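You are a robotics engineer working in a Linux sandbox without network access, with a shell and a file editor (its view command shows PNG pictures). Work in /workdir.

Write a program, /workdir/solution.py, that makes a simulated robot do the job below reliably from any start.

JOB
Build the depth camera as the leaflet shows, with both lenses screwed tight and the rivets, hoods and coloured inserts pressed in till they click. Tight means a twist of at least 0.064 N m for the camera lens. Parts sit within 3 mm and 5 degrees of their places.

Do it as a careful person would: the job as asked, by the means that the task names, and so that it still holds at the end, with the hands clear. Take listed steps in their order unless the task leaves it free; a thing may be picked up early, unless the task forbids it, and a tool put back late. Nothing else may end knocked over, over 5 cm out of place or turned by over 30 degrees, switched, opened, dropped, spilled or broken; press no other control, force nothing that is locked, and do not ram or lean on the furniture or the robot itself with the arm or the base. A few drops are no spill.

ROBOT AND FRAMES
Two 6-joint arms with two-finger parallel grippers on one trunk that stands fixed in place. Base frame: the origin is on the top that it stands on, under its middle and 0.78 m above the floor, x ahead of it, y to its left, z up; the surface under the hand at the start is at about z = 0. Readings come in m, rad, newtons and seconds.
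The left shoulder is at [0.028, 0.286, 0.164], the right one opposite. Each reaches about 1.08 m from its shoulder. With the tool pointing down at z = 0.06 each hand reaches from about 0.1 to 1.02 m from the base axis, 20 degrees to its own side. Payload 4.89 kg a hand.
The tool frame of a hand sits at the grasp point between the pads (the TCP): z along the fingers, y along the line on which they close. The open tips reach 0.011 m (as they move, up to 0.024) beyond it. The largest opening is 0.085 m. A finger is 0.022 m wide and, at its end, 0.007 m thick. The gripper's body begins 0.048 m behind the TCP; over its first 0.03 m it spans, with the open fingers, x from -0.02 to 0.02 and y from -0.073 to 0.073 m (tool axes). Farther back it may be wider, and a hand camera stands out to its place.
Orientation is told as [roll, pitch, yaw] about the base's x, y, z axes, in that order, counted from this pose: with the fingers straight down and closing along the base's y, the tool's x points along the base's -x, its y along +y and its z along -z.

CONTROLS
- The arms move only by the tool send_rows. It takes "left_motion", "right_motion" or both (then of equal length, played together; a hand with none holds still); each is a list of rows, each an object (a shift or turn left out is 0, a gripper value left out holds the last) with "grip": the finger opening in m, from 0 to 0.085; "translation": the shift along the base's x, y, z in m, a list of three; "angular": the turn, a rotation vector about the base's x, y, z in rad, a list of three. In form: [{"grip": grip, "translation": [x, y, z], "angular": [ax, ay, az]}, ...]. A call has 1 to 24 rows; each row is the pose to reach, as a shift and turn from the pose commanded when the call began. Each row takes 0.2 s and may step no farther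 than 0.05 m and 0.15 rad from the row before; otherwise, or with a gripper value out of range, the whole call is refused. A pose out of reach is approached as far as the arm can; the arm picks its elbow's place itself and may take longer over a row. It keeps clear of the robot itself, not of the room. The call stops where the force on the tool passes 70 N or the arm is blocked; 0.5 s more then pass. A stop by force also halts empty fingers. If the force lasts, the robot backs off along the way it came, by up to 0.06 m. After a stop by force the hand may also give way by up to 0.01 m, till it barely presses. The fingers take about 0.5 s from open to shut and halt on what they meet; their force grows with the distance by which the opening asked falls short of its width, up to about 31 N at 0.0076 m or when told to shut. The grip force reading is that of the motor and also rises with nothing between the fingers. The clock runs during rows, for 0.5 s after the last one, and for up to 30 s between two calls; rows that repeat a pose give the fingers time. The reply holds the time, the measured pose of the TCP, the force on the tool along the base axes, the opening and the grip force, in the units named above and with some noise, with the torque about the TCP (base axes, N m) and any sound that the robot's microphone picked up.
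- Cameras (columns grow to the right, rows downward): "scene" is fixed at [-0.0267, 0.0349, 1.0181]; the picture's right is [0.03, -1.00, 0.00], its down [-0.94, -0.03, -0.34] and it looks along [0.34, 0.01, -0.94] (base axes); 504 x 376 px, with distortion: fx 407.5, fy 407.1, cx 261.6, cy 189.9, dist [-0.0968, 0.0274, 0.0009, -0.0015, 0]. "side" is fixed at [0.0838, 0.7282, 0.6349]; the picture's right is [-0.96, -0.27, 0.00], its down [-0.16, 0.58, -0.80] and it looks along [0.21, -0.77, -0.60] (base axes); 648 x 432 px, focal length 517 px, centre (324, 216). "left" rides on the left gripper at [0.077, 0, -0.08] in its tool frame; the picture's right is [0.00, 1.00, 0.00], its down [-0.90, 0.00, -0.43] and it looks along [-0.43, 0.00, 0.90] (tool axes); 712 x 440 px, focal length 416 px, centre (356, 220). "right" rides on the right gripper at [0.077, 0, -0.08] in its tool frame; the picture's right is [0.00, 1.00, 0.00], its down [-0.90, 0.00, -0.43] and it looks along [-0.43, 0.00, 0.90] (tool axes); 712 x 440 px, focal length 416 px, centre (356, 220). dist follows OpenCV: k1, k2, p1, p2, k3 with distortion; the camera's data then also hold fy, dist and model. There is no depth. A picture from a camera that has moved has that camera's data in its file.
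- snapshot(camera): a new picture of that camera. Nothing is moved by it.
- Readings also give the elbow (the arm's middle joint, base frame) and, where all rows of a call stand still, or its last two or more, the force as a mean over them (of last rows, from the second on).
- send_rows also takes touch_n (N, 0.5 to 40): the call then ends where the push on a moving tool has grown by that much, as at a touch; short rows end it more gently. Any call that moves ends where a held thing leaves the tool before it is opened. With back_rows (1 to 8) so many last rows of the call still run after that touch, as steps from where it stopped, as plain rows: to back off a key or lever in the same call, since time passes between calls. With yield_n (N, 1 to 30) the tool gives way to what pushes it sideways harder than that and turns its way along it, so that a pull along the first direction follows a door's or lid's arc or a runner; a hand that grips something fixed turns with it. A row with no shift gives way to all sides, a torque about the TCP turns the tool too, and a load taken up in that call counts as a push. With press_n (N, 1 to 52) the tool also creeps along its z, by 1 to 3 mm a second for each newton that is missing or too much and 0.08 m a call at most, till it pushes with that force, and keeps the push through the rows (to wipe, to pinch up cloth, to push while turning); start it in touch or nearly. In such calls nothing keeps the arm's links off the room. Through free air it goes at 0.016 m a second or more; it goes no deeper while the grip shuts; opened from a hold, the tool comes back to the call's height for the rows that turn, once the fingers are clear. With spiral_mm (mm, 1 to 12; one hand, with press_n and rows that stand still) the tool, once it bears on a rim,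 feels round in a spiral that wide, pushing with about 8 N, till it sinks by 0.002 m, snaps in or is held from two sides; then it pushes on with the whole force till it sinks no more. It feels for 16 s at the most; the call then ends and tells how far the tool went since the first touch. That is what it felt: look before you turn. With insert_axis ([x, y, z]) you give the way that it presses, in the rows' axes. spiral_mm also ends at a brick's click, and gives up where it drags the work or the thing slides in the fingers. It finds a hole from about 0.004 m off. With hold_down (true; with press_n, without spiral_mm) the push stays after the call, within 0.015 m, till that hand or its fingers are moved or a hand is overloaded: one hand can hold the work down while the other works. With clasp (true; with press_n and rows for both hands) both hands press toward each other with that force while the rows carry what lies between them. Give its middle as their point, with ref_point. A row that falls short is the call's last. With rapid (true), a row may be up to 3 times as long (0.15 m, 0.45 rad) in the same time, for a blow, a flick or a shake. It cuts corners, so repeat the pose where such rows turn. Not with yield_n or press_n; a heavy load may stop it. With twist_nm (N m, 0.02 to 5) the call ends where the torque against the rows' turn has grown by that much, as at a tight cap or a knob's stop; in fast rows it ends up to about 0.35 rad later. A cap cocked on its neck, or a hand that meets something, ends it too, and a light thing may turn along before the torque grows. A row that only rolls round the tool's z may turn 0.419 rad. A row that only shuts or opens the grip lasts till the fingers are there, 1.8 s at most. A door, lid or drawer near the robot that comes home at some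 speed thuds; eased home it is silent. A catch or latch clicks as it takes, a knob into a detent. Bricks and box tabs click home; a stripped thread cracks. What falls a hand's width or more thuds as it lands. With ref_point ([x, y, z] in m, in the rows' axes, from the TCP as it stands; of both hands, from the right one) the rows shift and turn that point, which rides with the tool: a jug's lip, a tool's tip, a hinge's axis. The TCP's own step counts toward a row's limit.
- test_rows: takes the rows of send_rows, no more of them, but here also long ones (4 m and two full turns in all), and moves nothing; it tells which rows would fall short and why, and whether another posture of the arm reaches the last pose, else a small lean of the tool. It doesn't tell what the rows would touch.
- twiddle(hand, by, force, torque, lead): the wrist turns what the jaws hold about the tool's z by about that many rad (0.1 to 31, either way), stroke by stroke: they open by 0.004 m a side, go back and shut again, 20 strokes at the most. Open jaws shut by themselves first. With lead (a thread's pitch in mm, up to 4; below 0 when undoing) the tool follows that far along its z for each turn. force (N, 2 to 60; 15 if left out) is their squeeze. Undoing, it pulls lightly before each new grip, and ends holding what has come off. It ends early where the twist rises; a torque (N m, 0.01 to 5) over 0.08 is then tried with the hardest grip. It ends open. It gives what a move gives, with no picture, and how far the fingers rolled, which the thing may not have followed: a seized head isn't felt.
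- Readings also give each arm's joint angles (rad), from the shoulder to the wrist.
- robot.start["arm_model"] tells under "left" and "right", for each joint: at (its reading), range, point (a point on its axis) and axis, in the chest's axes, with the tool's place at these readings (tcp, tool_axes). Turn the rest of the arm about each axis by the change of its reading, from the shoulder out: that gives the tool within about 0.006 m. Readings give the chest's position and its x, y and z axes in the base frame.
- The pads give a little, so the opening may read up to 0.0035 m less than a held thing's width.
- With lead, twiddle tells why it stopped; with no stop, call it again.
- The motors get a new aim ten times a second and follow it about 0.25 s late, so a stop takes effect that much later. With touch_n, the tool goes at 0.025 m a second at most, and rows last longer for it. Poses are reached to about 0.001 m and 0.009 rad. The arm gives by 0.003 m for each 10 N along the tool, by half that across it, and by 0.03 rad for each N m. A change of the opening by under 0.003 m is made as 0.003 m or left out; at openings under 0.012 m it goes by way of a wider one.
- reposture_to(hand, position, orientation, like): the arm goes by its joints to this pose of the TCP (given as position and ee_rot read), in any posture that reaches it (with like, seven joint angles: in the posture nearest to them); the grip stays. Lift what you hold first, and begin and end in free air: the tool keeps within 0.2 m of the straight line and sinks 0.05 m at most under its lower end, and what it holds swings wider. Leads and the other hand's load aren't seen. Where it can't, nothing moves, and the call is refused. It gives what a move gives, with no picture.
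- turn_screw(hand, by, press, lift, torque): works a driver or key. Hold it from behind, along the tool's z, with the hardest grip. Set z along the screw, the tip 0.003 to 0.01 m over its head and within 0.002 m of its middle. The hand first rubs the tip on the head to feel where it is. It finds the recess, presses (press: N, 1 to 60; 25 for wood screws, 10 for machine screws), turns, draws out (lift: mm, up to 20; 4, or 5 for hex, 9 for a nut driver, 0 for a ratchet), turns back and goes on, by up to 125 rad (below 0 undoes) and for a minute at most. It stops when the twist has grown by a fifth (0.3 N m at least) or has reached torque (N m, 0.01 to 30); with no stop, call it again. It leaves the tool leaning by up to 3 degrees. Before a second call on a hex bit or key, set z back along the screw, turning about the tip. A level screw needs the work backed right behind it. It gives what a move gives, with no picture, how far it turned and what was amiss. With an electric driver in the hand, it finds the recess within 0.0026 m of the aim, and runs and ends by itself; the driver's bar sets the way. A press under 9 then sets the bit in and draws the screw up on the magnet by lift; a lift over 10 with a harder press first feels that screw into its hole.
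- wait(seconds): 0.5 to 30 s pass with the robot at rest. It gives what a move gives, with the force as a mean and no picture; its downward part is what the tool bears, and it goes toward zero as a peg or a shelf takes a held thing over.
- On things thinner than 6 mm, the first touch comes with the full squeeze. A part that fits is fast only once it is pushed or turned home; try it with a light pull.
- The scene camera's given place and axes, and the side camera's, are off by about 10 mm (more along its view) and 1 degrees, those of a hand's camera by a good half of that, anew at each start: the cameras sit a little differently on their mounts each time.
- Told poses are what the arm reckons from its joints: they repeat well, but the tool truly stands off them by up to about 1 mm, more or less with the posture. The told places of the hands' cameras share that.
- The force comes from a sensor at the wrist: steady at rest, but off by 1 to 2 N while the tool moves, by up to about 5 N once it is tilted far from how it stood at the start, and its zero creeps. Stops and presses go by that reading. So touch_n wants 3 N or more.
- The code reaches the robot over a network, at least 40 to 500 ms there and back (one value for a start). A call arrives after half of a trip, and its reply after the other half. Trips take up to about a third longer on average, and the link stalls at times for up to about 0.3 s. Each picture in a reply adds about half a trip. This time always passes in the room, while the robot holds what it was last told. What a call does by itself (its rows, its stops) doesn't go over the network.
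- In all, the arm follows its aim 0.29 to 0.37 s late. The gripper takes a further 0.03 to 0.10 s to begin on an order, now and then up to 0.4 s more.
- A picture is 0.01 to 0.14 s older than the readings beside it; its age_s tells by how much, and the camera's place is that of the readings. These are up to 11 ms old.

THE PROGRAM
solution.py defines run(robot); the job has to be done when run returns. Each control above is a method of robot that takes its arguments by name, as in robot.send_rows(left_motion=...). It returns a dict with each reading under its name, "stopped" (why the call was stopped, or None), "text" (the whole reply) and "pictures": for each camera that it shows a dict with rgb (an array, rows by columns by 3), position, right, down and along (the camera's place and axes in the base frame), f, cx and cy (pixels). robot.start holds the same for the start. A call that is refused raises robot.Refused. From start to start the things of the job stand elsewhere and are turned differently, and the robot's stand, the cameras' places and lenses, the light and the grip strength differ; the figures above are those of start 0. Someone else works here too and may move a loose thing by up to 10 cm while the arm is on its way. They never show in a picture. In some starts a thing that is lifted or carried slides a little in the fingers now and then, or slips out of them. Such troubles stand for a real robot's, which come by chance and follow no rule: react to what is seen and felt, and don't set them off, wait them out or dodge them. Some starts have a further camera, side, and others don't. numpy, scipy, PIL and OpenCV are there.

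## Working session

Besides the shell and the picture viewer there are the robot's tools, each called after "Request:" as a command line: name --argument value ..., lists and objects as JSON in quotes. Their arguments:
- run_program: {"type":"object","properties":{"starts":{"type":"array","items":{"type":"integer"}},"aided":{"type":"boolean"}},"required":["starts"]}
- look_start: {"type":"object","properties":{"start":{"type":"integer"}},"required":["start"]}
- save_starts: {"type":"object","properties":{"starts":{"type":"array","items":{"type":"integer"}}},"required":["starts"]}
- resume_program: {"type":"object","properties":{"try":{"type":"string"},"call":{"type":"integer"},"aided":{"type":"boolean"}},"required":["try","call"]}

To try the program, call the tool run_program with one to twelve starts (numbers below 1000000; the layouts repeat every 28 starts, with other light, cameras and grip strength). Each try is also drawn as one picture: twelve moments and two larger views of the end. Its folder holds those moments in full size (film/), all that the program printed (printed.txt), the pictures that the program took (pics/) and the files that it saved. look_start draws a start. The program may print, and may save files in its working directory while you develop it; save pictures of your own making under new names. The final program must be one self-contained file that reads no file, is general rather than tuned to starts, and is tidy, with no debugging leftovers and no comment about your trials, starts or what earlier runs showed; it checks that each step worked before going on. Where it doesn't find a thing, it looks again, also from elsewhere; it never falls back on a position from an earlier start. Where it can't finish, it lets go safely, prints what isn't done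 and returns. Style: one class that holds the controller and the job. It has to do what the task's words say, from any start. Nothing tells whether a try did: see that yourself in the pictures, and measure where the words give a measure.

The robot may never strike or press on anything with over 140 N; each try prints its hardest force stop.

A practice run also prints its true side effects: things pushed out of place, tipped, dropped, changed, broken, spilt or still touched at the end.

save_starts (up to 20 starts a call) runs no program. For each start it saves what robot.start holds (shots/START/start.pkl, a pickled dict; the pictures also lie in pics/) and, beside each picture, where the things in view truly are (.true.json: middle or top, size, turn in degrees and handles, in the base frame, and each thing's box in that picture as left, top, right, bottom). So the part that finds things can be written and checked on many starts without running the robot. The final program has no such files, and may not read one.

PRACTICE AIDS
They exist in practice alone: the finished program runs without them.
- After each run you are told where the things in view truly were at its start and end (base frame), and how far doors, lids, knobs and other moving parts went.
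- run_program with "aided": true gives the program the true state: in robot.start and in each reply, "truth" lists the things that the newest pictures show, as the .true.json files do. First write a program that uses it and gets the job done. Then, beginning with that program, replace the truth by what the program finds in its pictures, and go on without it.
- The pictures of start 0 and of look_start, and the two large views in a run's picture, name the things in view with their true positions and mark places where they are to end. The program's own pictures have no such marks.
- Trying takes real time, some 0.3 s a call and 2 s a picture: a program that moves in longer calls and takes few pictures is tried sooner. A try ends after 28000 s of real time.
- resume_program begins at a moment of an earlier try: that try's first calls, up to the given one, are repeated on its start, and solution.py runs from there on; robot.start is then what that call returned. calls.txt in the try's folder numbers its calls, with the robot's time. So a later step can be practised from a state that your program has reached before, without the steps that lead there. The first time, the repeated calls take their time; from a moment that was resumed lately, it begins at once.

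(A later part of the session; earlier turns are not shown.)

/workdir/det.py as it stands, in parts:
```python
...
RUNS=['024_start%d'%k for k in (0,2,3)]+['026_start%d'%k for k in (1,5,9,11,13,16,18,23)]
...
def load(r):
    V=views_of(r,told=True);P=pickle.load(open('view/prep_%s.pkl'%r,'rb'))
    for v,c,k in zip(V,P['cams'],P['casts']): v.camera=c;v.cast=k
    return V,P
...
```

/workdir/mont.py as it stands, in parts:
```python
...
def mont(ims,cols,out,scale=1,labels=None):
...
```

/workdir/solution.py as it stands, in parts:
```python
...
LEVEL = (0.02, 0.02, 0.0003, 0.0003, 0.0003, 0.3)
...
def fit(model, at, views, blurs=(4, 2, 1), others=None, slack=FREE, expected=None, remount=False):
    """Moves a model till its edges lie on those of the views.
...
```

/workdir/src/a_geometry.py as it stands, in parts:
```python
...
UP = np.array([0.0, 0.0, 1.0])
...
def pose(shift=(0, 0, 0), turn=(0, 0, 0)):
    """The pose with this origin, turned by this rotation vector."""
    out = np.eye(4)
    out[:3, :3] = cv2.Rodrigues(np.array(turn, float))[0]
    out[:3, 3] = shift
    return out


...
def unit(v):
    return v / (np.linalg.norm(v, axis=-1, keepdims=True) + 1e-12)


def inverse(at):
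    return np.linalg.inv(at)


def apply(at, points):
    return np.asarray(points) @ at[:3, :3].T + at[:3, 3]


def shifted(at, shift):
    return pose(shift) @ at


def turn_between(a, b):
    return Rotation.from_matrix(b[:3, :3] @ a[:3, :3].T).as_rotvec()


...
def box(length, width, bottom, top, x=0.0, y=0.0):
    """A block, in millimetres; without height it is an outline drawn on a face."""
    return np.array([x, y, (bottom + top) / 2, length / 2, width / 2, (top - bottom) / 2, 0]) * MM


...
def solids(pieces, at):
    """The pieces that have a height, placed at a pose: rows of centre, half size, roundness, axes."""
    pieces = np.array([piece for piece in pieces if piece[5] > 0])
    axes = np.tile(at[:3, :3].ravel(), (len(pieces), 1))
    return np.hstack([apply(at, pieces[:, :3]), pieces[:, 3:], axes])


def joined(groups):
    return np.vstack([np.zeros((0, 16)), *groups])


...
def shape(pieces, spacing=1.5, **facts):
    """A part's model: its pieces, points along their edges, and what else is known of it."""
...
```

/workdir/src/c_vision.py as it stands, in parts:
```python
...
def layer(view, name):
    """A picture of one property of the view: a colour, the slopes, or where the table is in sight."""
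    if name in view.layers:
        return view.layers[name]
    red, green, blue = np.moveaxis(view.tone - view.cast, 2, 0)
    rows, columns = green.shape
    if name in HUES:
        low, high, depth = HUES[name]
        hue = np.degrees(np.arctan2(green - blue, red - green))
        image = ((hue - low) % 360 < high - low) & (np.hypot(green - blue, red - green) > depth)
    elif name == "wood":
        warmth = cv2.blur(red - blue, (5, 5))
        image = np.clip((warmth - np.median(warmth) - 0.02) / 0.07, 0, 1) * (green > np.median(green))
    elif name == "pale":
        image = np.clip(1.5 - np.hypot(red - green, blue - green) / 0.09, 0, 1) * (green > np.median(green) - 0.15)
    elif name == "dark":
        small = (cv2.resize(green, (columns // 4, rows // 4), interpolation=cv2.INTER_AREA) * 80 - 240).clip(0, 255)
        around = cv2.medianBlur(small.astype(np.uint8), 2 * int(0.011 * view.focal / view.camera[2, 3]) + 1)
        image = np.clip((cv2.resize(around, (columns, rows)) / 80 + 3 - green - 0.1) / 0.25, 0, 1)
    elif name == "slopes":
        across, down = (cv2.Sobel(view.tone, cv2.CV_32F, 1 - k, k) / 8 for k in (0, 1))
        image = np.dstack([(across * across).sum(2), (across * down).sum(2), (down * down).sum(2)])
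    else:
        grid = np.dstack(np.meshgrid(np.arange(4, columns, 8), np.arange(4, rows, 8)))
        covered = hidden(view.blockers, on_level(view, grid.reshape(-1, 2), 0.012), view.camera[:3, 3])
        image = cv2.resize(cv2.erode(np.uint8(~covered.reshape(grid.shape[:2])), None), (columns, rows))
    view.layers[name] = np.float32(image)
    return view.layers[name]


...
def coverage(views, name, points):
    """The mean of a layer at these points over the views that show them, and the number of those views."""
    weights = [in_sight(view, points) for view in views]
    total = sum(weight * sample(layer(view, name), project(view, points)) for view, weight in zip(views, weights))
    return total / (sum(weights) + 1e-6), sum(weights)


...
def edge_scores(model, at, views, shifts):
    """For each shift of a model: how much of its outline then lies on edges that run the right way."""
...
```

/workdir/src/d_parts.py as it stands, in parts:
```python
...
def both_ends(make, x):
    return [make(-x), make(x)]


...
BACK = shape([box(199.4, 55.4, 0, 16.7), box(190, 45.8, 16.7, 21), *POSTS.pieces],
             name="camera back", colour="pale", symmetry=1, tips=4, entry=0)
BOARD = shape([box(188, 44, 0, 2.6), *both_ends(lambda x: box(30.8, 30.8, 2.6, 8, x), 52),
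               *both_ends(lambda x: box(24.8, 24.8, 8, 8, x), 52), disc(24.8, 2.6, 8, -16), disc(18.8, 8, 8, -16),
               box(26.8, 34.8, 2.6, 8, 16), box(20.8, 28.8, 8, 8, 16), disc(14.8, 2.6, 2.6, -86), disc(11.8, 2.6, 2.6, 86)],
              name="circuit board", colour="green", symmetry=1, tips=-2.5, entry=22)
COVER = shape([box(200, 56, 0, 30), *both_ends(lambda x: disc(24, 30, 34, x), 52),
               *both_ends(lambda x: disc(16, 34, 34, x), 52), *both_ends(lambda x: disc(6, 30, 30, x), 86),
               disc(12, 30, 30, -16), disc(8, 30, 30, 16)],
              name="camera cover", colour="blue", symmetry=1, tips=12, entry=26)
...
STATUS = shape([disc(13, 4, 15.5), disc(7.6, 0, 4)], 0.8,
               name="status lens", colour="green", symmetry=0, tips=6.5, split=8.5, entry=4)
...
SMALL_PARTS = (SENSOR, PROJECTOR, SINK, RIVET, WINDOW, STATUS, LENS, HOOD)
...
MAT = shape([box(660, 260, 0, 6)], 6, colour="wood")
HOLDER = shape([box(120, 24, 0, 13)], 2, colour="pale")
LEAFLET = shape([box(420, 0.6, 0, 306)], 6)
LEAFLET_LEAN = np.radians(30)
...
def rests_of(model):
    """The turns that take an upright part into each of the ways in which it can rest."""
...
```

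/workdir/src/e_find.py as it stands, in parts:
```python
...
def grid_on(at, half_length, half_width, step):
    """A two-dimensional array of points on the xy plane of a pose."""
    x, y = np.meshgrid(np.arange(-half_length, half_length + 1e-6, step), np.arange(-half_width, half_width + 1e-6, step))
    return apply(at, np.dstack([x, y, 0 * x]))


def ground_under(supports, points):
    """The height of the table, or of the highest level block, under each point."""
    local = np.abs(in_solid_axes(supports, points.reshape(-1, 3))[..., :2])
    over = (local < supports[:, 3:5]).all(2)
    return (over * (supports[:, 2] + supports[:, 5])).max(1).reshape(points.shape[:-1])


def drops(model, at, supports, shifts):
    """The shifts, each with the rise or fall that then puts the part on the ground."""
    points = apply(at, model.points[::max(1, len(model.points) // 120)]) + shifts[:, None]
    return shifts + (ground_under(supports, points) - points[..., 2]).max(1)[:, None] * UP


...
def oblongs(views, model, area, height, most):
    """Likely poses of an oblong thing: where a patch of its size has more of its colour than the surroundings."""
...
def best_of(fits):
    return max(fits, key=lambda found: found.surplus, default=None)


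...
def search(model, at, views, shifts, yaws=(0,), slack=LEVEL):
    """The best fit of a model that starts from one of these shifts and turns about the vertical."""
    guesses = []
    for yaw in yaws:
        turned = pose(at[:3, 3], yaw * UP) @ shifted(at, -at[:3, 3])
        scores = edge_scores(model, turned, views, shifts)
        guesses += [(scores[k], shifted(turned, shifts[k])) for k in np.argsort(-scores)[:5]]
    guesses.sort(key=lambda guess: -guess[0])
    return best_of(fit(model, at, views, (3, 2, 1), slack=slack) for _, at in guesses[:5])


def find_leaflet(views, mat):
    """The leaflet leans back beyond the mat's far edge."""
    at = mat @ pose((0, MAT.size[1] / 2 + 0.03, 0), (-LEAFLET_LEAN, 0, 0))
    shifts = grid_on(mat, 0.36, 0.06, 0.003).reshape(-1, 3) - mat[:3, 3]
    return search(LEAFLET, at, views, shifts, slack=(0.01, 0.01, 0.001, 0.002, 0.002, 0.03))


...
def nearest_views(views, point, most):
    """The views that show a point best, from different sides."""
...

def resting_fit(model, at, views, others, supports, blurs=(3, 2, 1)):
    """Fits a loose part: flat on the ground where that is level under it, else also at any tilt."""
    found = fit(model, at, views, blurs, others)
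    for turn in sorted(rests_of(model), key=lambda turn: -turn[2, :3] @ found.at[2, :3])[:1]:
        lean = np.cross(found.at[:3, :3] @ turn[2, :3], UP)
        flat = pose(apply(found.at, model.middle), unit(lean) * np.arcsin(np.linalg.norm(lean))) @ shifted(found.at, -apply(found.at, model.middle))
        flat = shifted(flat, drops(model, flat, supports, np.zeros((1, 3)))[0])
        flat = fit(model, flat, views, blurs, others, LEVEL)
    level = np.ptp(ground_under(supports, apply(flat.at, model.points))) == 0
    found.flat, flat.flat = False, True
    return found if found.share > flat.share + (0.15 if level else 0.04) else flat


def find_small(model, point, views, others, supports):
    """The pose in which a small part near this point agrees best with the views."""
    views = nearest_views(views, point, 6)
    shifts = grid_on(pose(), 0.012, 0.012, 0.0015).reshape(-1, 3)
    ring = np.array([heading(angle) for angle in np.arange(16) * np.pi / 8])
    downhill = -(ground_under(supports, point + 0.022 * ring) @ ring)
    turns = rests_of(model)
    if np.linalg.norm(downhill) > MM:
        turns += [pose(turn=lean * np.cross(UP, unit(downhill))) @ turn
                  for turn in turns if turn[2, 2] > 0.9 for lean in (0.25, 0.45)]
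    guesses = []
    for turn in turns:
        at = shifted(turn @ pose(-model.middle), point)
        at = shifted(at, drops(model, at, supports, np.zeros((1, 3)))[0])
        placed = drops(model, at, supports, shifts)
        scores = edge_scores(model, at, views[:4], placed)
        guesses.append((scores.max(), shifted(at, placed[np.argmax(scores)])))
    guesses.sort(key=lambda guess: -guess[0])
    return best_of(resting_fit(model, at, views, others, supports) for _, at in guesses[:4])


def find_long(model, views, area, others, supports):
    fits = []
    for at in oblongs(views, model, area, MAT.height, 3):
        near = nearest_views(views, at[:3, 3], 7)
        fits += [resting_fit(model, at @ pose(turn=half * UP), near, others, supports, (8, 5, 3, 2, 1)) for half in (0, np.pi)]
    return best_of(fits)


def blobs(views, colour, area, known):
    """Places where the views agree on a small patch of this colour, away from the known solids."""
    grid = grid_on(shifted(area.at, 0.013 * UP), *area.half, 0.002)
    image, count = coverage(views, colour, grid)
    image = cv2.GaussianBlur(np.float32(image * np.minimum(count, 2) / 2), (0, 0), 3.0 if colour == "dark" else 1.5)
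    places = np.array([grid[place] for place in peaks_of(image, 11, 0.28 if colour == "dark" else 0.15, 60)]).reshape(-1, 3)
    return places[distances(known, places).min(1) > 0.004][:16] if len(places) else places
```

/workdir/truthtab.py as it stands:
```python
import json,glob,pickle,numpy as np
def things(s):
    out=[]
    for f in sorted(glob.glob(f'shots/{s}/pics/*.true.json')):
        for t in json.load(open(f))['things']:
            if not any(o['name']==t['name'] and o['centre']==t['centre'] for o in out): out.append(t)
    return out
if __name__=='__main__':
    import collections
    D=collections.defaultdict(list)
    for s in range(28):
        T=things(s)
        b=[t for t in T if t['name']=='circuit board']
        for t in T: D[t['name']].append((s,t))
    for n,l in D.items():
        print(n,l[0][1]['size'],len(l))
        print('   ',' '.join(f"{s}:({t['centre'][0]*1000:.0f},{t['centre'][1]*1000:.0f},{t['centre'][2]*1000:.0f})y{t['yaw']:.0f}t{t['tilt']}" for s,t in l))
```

View /workdir/view/a.png

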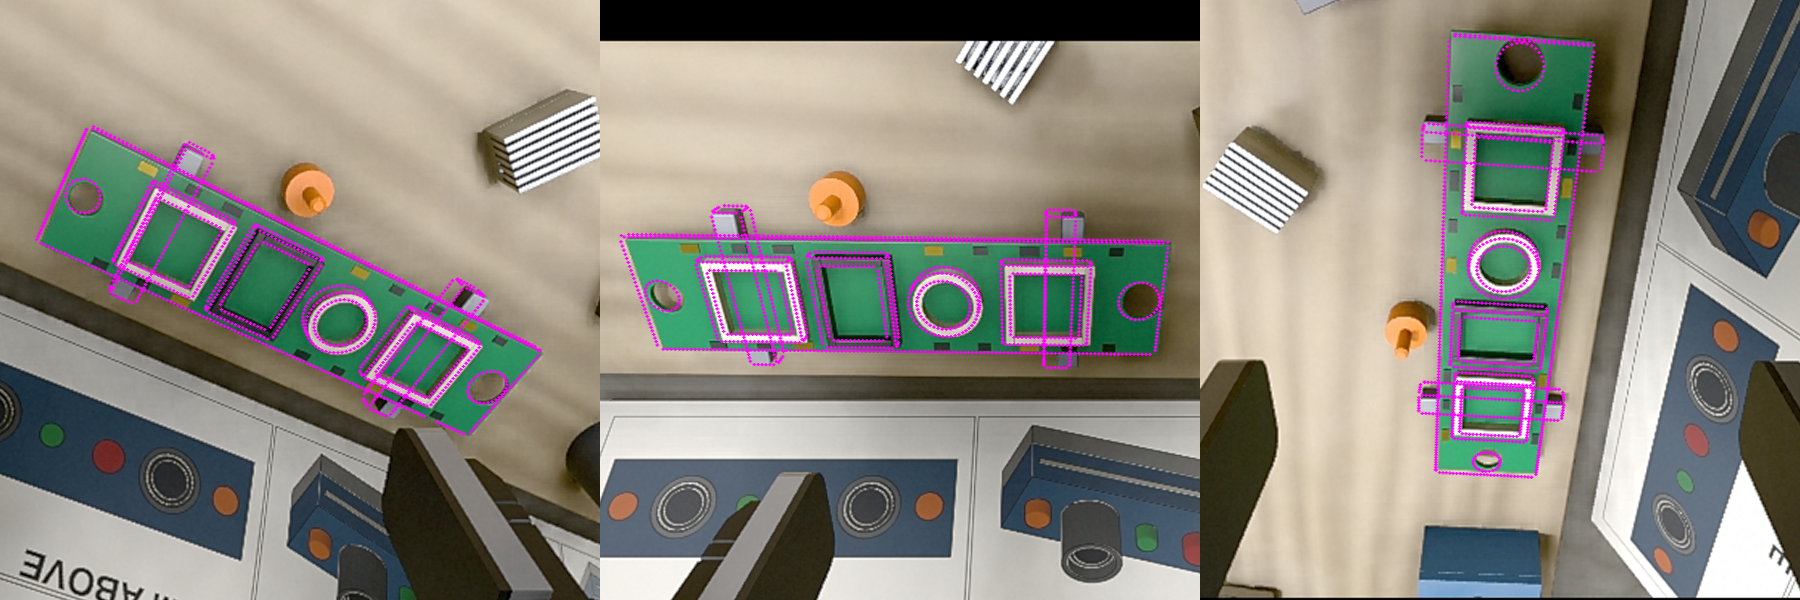

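```bash
cd /workdir && python - <<'E'
p='src/d_parts.py';s=open(p).read()
s=s.replace("LEAFLET = shape([box(420, 0.6, 0, 306)], 6)","LEAFLET = shape([box(420, 0.6, 0, 302)], 6)\nRISERS = both_ends(lambda x: box(10, 60, -8, 0, x), 57)")
open(p,'w').write(s)
p='src/e_find.py';s=open(p).read()
s=s.replace("pose((0, MAT.size[1] / 2 + 0.03, 0), (-LEAFLET_LEAN","pose((0, MAT.size[1] / 2 + 0.03, 0.005), (-LEAFLET_LEAN")
a=s.index('def resting_fit');b=s.index('def find_small')
s=s[:a]+'''def resting_fit(model, at, views, others, supports, blurs=(3, 2, 1)):
    """Fits a loose part: flat on the ground, unless it clearly leans."""
    free = fit(model, at, views, blurs, others)
    down = max((turn[2, :3] for turn in rests_of(model, 64)), key=lambda up: up @ free.at[2, :3])
    lean = np.cross(free.at[:3, :3] @ down, UP)
    at = turned(free.at, apply(free.at, model.middle), unit(lean) * np.arcsin(np.linalg.norm(lean)))
    flat = fit(model, shifted(at, drops(model, at, supports)[0]), views, blurs, others, LEVEL)
    on_step = np.ptp(ground_under(supports, apply(flat.at, model.points))) > 0
    free.flat, flat.flat = False, True
    return free if free.share > flat.share + (0.04 if on_step else 0.15) else flat


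'''+s[b:]
s=s.replace('''        turned = pose(at[:3, 3], yaw * UP) @ shifted(at, -at[:3, 3])
        scores = edge_scores(model, turned, views, shifts)
        guesses += [(scores[k], shifted(turned, shifts[k])) for k in np.argsort(-scores)[:5]]''','''        guess = turned(at, at[:3, 3], yaw * UP)
        scores = edge_scores(model, guess, views, shifts)
        guesses += [(scores[k], shifted(guess, shifts[k])) for k in np.argsort(-scores)[:5]]''')
s=s.replace("def drops(model, at, supports, shifts):","def drops(model, at, supports, shifts=np.zeros((1, 3))):").replace("drops(model, at, supports, np.zeros((1, 3)))","drops(model, at, supports)")
open(p,'w').write(s)
p='src/a_geometry.py';s=open(p).read()
s=s.replace('''def turn_between(''','''def turned(at, pivot, turn):
    return pose(pivot, turn) @ shifted(at, -pivot)


def turn_between(''')
open(p,'w').write(s)
E
cat > t.py <<'E'
__name__='x';exec(open('det.py').read())
exec(open('src/e_find.py').read().replace('rests_of(model, 64)','rests_of(model)').replace("    lean = np.cross(free.at[:3, :3] @ down, UP)","    if model.symmetry==0 and abs(down[2])<0.5: down=np.array([*unit(free.at[2,:2])*np.sqrt(1-down[2]**2),down[2]])\n    lean = np.cross(free.at[:3, :3] @ down, UP)"))
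def err(f,T):
    c=apply(f.at,f.model.middle);t=min(T,key=lambda t:np.linalg.norm(c[:2]-t['centre'][:2]))
    return t,np.linalg.norm(c-t['centre'])*1e3,np.degrees(np.arccos(np.clip(f.at[2,2],-1,1)))
for r in RUNS[int(sys.argv[1])::2]:
    t0=time.time();V,P=load(r);T=things(int(r.split('start')[1]));mat=P['mat']
    leaf=solids([box(424,10,-5,304,0,5)],P['leaflet'])
    for v in V: v.blockers=joined([v.blockers,leaf])
    V=[v for v in V if v.extra['tag']!='over']
    area=Record(at=mat,half=(0.41,0.21));supports=solids(MAT.pieces,mat);known=[leaf,solids(BOARD.pieces+RISERS,P['board'])];out=[]
    h=best_of(fit(HOLDER,at,nearest_views(V,at[:3,3],6),(6,4,2,1),slack=LEVEL) for at in oblongs(V,HOLDER,area,0.006,6))
    out.append('holder %.2f %s'%(h.share,(inverse(mat)@h.at)[:2,3]*1e3));known.append(solids(HOLDER.pieces,h.at));supports=joined([supports,known[-1]])
    for m in (COVER,BACK):
        f=find_long(m,V,area,joined(known),supports);t,e,tilt=err(f,T);known.append(solids(m.pieces,f.at))
        out.append('%s %.2f e%.1f t%.0f/%d y%.0f/%.0f'%(m.name[7:],f.share,e,tilt,t['tilt'],np.degrees(np.arctan2(f.at[1,0],f.at[0,0])),t['yaw']))
    print(r,' | '.join(out),'%.0fs'%(time.time()-t0));known=joined(known)
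    for col in ('red','orange','yellow','green','dark'):
        B=blobs(V,col,area,known);out=[]
        for p in B:
            F=sorted([find_small(m,p,V,known,supports) for m in SMALL_PARTS if m.colour==col],key=lambda f:-f.surplus);f=F[0];t,e,tilt=err(f,T)
            ok=t['name']==f.model.name and e<2.5 and abs(tilt-t['tilt'])<7
            out.append('%s %.2f/%.0f%s'%(f.model.name.split()[-1][:4] if f.model is not STATUS else 'stat',f.share,f.surplus,'' if ok else ' XX(%s e%.0f t%.0f/%d)'%(t['name'].split()[-1][:4],e,tilt,t['tilt'])) if f.share>0.35 or ok else '.')
        print('    ',col,', '.join(out),flush=True)
    print('   %.0fs'%(time.time()-t0))
E
export OMP_NUM_THREADS=1; (timeout 570 python t.py 0 > view/o0.txt 2>&1 & timeout 570 python t.py 1 > view/o1.txt 2>&1; wait); cat view/o0.txt view/o1.txt
```

```text
024_start0 holder 0.80 [245.61 -85.38] | cover 0.74 e2.2 t10/11 y88/88 | back 0.66 e0.7 t0/1 y-20/-20 11s
     red wind 0.69/171
     orange rive 0.58/135, rive 0.62/131, rive 0.45/40 XX(wind e6 t180/0)
     yellow proj 0.55/98, ., proj 0.41/8 XX(sink e8 t90/0), .
     green stat 0.49/40
     dark sens 0.69/321, lens 0.61/263, lens 0.60/231, sens 0.83/515, sink 0.51/55 XX(back e65 t34/1), ., sink 0.68/181 XX(cove e181 t122/11), hood 0.71/493, sink 0.55/120 XX(cove e87 t90/11), hood 0.71/493, hood 0.74/557, hood 0.74/558, hood 0.71/493, sink 0.61/86 XX(back e44 t0/1), sink 0.41/26 XX(boar e140 t111/0), sink 0.62/256 XX(lens e51 t88/0)
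   127s
024_start3 holder 0.77 [244.64 -84.91] | cover 0.65 e1.0 t0/0 y-90/-90 | back 0.64 e1.3 t0/0 y-90/-90 13s
     red wind 0.56/125
     orange rive 0.57/121, rive 0.62/168
     yellow proj 0.65/182, ., ., .
     green stat 0.50/53
     dark lens 0.61/279, sink 0.53/113 XX(cove e145 t97/0), hood 0.70/503, lens 0.64/252, ., hood 0.67/475, hood 0.72/444, sens 0.65/315, sens 0.70/354, ., sink 0.41/24 XX(cove e115 t90/0), sink 0.49/150 XX(lens e104 t127/0), ., lens 0.37/-16 XX(wind e63 t70/92), ., hood 0.36/-37 XX(wind e81 t77/92)
   118s
026_start5 holder 0.70 [245.51 -85.43] | cover 0.72 e1.3 t0/0 y95/95 | back 0.69 e1.0 t0/1 y-0/0 10s
     red wind 0.50/65
     orange rive 0.56/118, rive 0.61/122, .
     yellow proj 0.57/131, proj 0.44/24 XX(sink e7 t90/0)
     green stat 0.53/61
     dark lens 0.64/294, lens 0.65/264, hood 0.74/552, hood 0.59/331, hood 0.63/393, sens 0.66/319, sens 0.67/305, ., sink 0.72/350 XX(cove e63 t126/0), sink 0.75/13 XX(back e71 t0/1), sink 0.53/134 XX(m e36 t90/0), sink 0.41/16 XX(m e102 t105/0), ., sink 0.77/1159, ., sink 0.68/138 XX(back e62 t0/1)
   111s
026_start11 holder 0.80 [245.41 -85.18] | cover 0.83 e1.6 t0/0 y-90/-90 | back 0.68 e0.8 t9/9 y89/89 11s
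     red wind 0.61/126
     orange rive 0.64/162, rive 0.63/151, rive 0.36/-29 XX(wind e5 t180/0)
     yellow proj 0.74/253, ., ., ., ., ., ., proj 0.53/27 XX(cove e96 t180/0), proj 0.46/7 XX(cove e31 t90/0), ., proj 0.43/18 XX(sens e5 t90/0), .
     green stat 0.59/73
     dark lens 0.64/310, sink 0.40/-4 XX(back e147 t78/9), hood 0.69/420, lens 0.72/203, sens 0.68/340, sink 0.52/139 XX(sens e97 t129/0), hood 0.78/556, ., sink 0.38/-33 XX(hood e12 t86/0), sens 0.67/286, hood 0.79/547, ., sink 0.40/7 XX(boar e108 t90/0), sink 0.39/-15 XX(boar e78 t97/0), ., sink 0.37/-46 XX(wind e94 t90/0)
   133s
026_start16 holder 0.83 [244.26 -85.02] | cover 0.75 e0.2 t7/7 y102/102 | back 0.63 e1.0 t0/0 y-90/-90 11s
     red wind 0.60/110
     orange rive 0.51/63, rive 0.55/89, .
     yellow proj 0.69/179, proj 0.38/-15 XX(sink e7 t90/0)
     green stat 0.48/46
024_start2 holder 0.83 [244.67 -84.57] | cover 0.69 e0.7 t0/0 y68/68 | back 0.67 e2.7 t0/1 y-0/0 13s
     red wind 0.66/163
     orange rive 0.58/139, rive 0.60/146, rive 0.43/23 XX(wind e6 t180/0)
     yellow proj 0.69/228, ., ., proj 0.49/30 XX(sink e88 t90/0), proj 0.40/2 XX(sens e7 t90/0)
     green stat 0.54/81
     dark lens 0.61/253, sens 0.72/408, lens 0.53/175, sens 0.70/370, sink 0.72/204 XX(lens e137 t114/0), hood 0.63/391, hood 0.73/550, sink 0.44/70 XX(wind e7 t103/0), sink 0.38/-38 XX(lens e110 t112/0), sink 0.64/490 XX(sink e1 t90/0), sink 0.39/-16 XX(cove e103 t90/0), ., sink 0.64/196 XX(cove e34 t103/0), sink 0.66/208 XX(cove e46 t103/0), sink 0.38/-37 XX(sens e64 t106/0), .
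   125s
026_start1 holder 0.80 [245.02 -84.79] | cover 0.74 e0.9 t0/0 y91/91 | back 0.66 e1.2 t4/3 y-112/-112 12s
     red wind 0.59/114 XX(wind e3 t175/0)
     orange rive 0.62/162, rive 0.54/100, rive 0.71/115 XX(wind e6 t1/0)
     yellow proj 0.68/211, ., ., ., .
     green stat 0.53/70 XX(lens e83 t92/0)
     dark lens 0.64/225, lens 0.45/56, sink 0.55/116 XX(cove e135 t90/0), hood 0.76/520, sens 0.73/396, sens 0.67/326, lens 0.43/14 XX(proj e51 t90/0), hood 0.47/85 XX(hood e5 t0/13), sink 0.41/15 XX(wind e8 t98/0), sink 0.38/-26 XX(sens e107 t90/0), sink 0.36/-31 XX(back e69 t90/3), hood 0.72/372, sink 0.48/91 XX(lens e98 t135/0), sink 0.61/678, sink 0.43/47 XX(cove e114 t90/0), .
   114s
026_start9 holder 0.79 [244.13 -85.11] | cover 0.66 e0.7 t0/0 y-90/-90 | back 0.66 e1.2 t0/1 y-172/-172 12s
     red wind 0.68/131
     orange rive 0.67/193, rive 0.52/92, rive 0.65/109 XX(wind e4 t8/0)
     yellow proj 0.75/279, ., ., ., ., proj 0.45/7 XX(cove e94 t90/0), proj 0.49/24 XX(boar e88 t76/0)
     green stat 0.55/73
     dark lens 0.60/261, lens 0.54/104, hood 0.70/449, sens 0.66/300, hood 0.76/384, sink 0.49/124 XX(cove e150 t126/0), ., sens 0.65/262, sink 0.84/224 XX(cove e167 t90/0), sink 0.46/66 XX(wind e12 t90/0), sens 0.51/29 XX(back e90 t90/1), ., sink 0.47/115 XX(cove e125 t90/0), ., sink 0.80/135 XX(back e84 t90/1), sink 0.45/142 XX(boar e90 t90/0)
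   106s
026_start13 holder 0.78 [243.29 -84.95] | cover 0.58 e0.9 t0/0 y-89/-90 | back 0.63 e1.4 t0/0 y-87/-87 9s
     red wind 0.66/162
     orange rive 0.55/86, rive 0.64/127, rive 0.63/134 XX(wind e5 t2/0)
     yellow proj 0.71/227, ., ., ., ., proj 0.48/14 XX(cove e92 t90/0), proj 0.50/12 XX(cove e28 t90/0), proj 0.48/11 XX(cove e29 t90/0), ., proj 0.60/3 XX(cove e48 t90/0)
     green stat 0.58/77
     dark lens 0.58/247, sens 0.62/264, hood 0.76/572, sens 0.65/290, lens 0.59/192, hood 0.76/618, sink 0.79/217 XX(boar e154 t90/0), hood 0.76/618, ., ., sink 0.46/74 XX(cove e131 t90/0), sink 0.36/-106 XX(rive e6 t90/92), ., sink 0.60/418, sink 0.39/-6 XX(hood e101 t77/0), lens 0.40/-0 XX(rive e72 t0/92)
   111s
026_start18 holder 0.82 [245.66 -85.01] | cover 0.76 e0.8 t0/0 y-91/-91 | back 0.71 e0.6 t1/1 y172/172 12s
     red wind 0.73/197
     orange rive 0.66/183, rive 0.75/180, rive 0.51/83 XX(wind e7 t180/0)
     yellow proj 0.75/272, ., proj 0.44/26 XX(sens e6 t90/0), proj 0.39/-5 XX(sens e3 t90/0), .
     green stat 0.53/50
     dark hood 0.81/727, ., sens 0.74/408, hood 0.72/535, hood 0.72/535, sens 0.74/426, sink 0.40/-1 XX(wind e14 t112/0), lens 0.58/190, sink 0.74/181 XX(back e29 t0/1), lens 0.60/165, sink 0.61/64 XX(back e37 t90/1), ., ., ., sink 0.46/162 XX(boar e93 t87/0), sink 0.35/-63 XX(boar e54 t90/0)
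   109s
```

```bash
cd /workdir && python - <<'E'
p='src/c_vision.py';s=open(p).read()
a=s.index('    elif name == "dark":');b=s.index('    elif name == "slopes"')
s=s[:a]+'''    elif name == "dark":
        small = (cv2.resize(view.tone, (columns // 4, rows // 4), interpolation=cv2.INTER_AREA) * 80 - 240).clip(0, 255)
        around = cv2.medianBlur(small.astype(np.uint8), 2 * int(0.011 * view.focal / view.camera[2, 3]) + 1)
        change = view.tone - cv2.resize(around, (columns, rows)).astype(np.float32) / 80 - 3
        change = np.abs(change[..., 1]) + 2 * np.abs(change[..., 0] - change[..., 2])
        image = np.clip((change - 0.2) / 0.25, 0, 1)
'''+s[b:]
open(p,'w').write(s)
E
cat > t.py <<'E'
__name__='x';exec(open('det.py').read())
ims=[]
for r in [RUNS[k] for k in (0,2,5,6,7,9)]:
    t0=time.time();V,P=load(r);T=things(int(r.split('start')[1]));mat=P['mat']
    leaf=solids([box(424,10,-5,304,0,5)],P['leaflet'])
    for v in V: v.blockers=joined([v.blockers,leaf])
    V=[v for v in V if v.extra['tag']!='over']
    g=grid_on(shifted(mat,0.013*UP),0.41,0.21,0.002);im,c=coverage(V,'dark',g)
    im=cv2.cvtColor((im*255).astype('u1'),cv2.COLOR_GRAY2BGR);im[c<1.5,0]=200
    for t in T:
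        p=apply(inverse(mat),t['centre']);cv2.putText(im,t['name'].split()[-1][:4],(int((p[0]+.41)/.002)+6,int((p[1]+.21)/.002)-4),0,0.3,(0,255,255),1)
    ims.append(im)
mont(ims,2,'view/a.png',2)
E
python t.py
```

```text
(no output)
```

View /workdir/view/a.png

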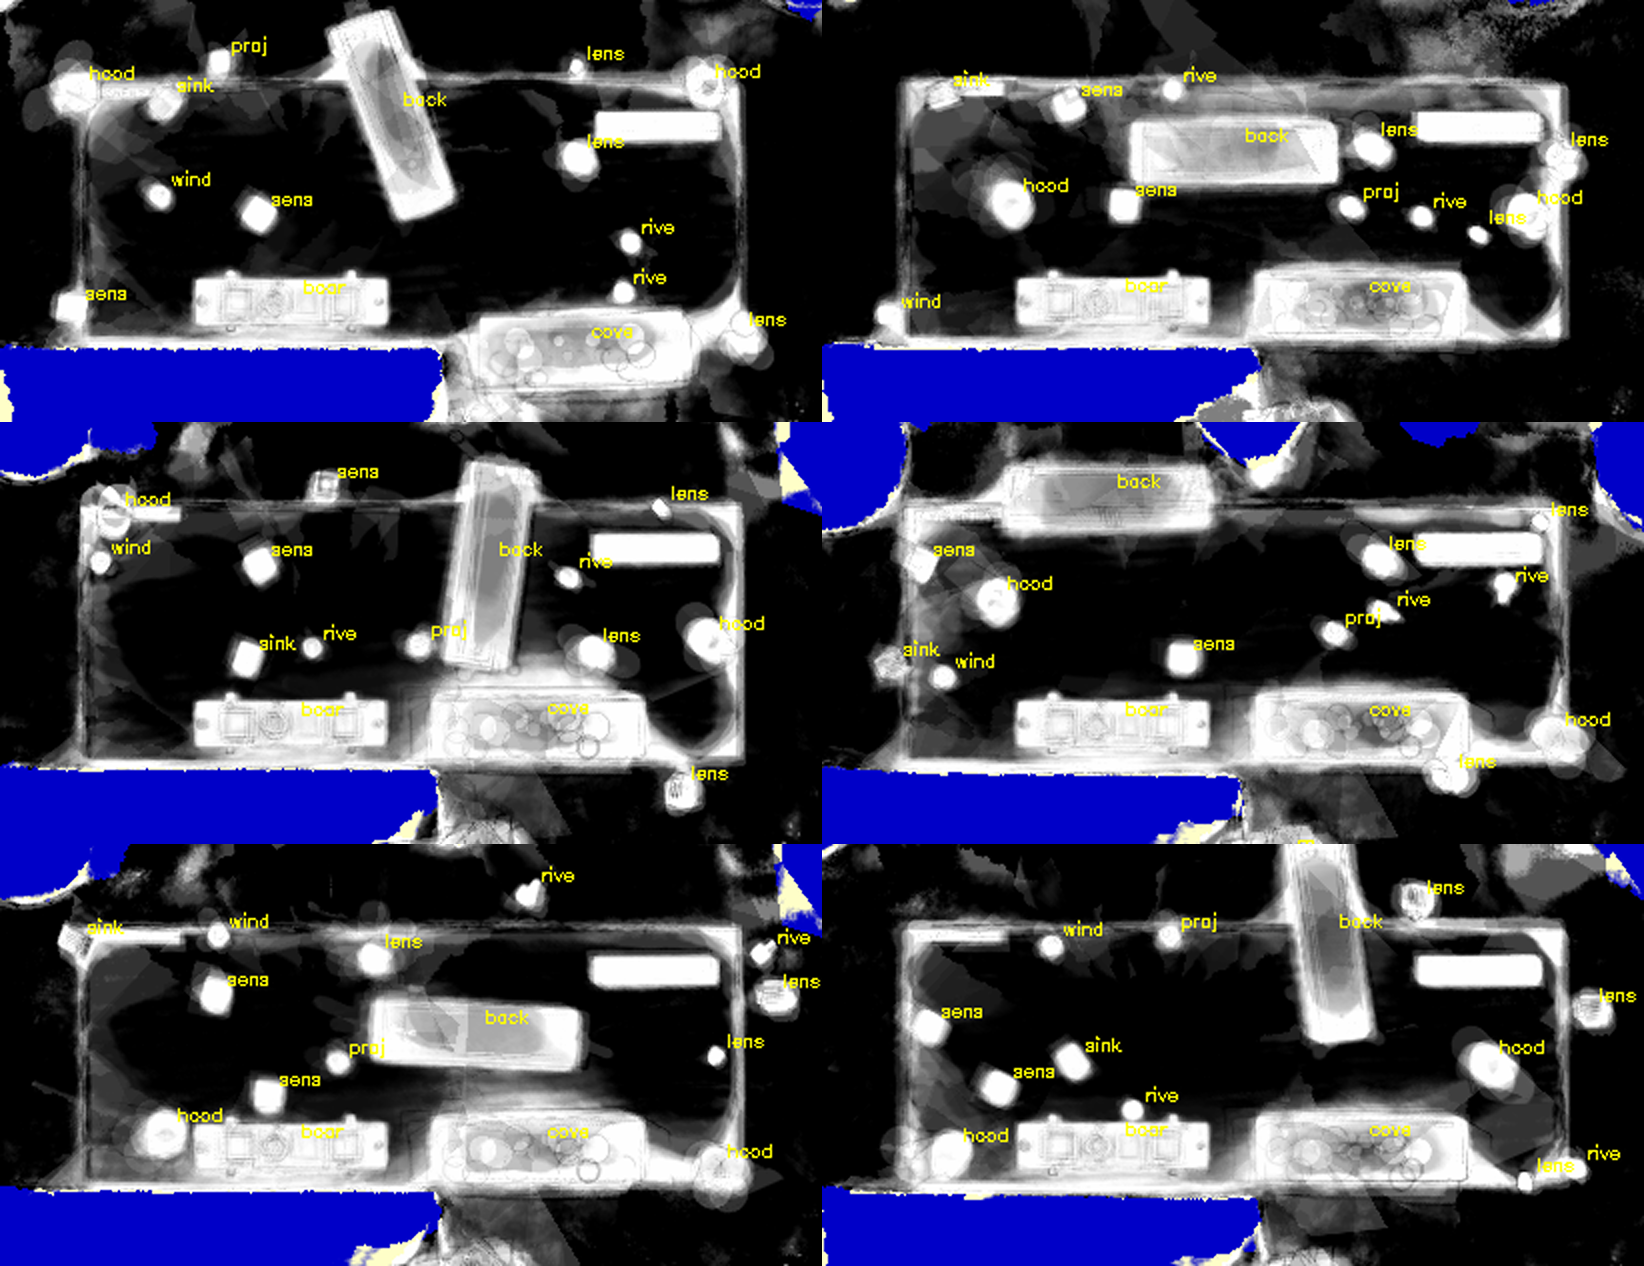

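```bash
cd /workdir && ls -la view/a.png && grep -n '"dark"' src/*.py | head
```

```text
-rw-r--r-- 1 agent agent 1922379 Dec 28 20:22 view/a.png
src/c_vision.py:63:    elif name == "dark":
src/d_parts.py:25:               name="image sensor", colour="dark", symmetry=4, tips=8, split=7, entry=5)
src/d_parts.py:29:             name="heat sink", colour="dark", symmetry=2, tips=8, split=7, entry=5)
src/d_parts.py:37:             name="camera lens", colour="dark", symmetry=0, tips=19, split=17, entry=8)
src/d_parts.py:39:             name="lens hood", colour="dark", symmetry=0, tips=18, split=16, entry=26)
src/e_find.py:170:    image = cv2.GaussianBlur(np.float32(image * np.minimum(count, 2) / 2), (0, 0), 3.0 if colour == "dark" else 1.5)
src/e_find.py:171:    places = np.array([grid[place] for place in peaks_of(image, 11, 0.28 if colour == "dark" else 0.15, 60)]).reshape(-1, 3)
```

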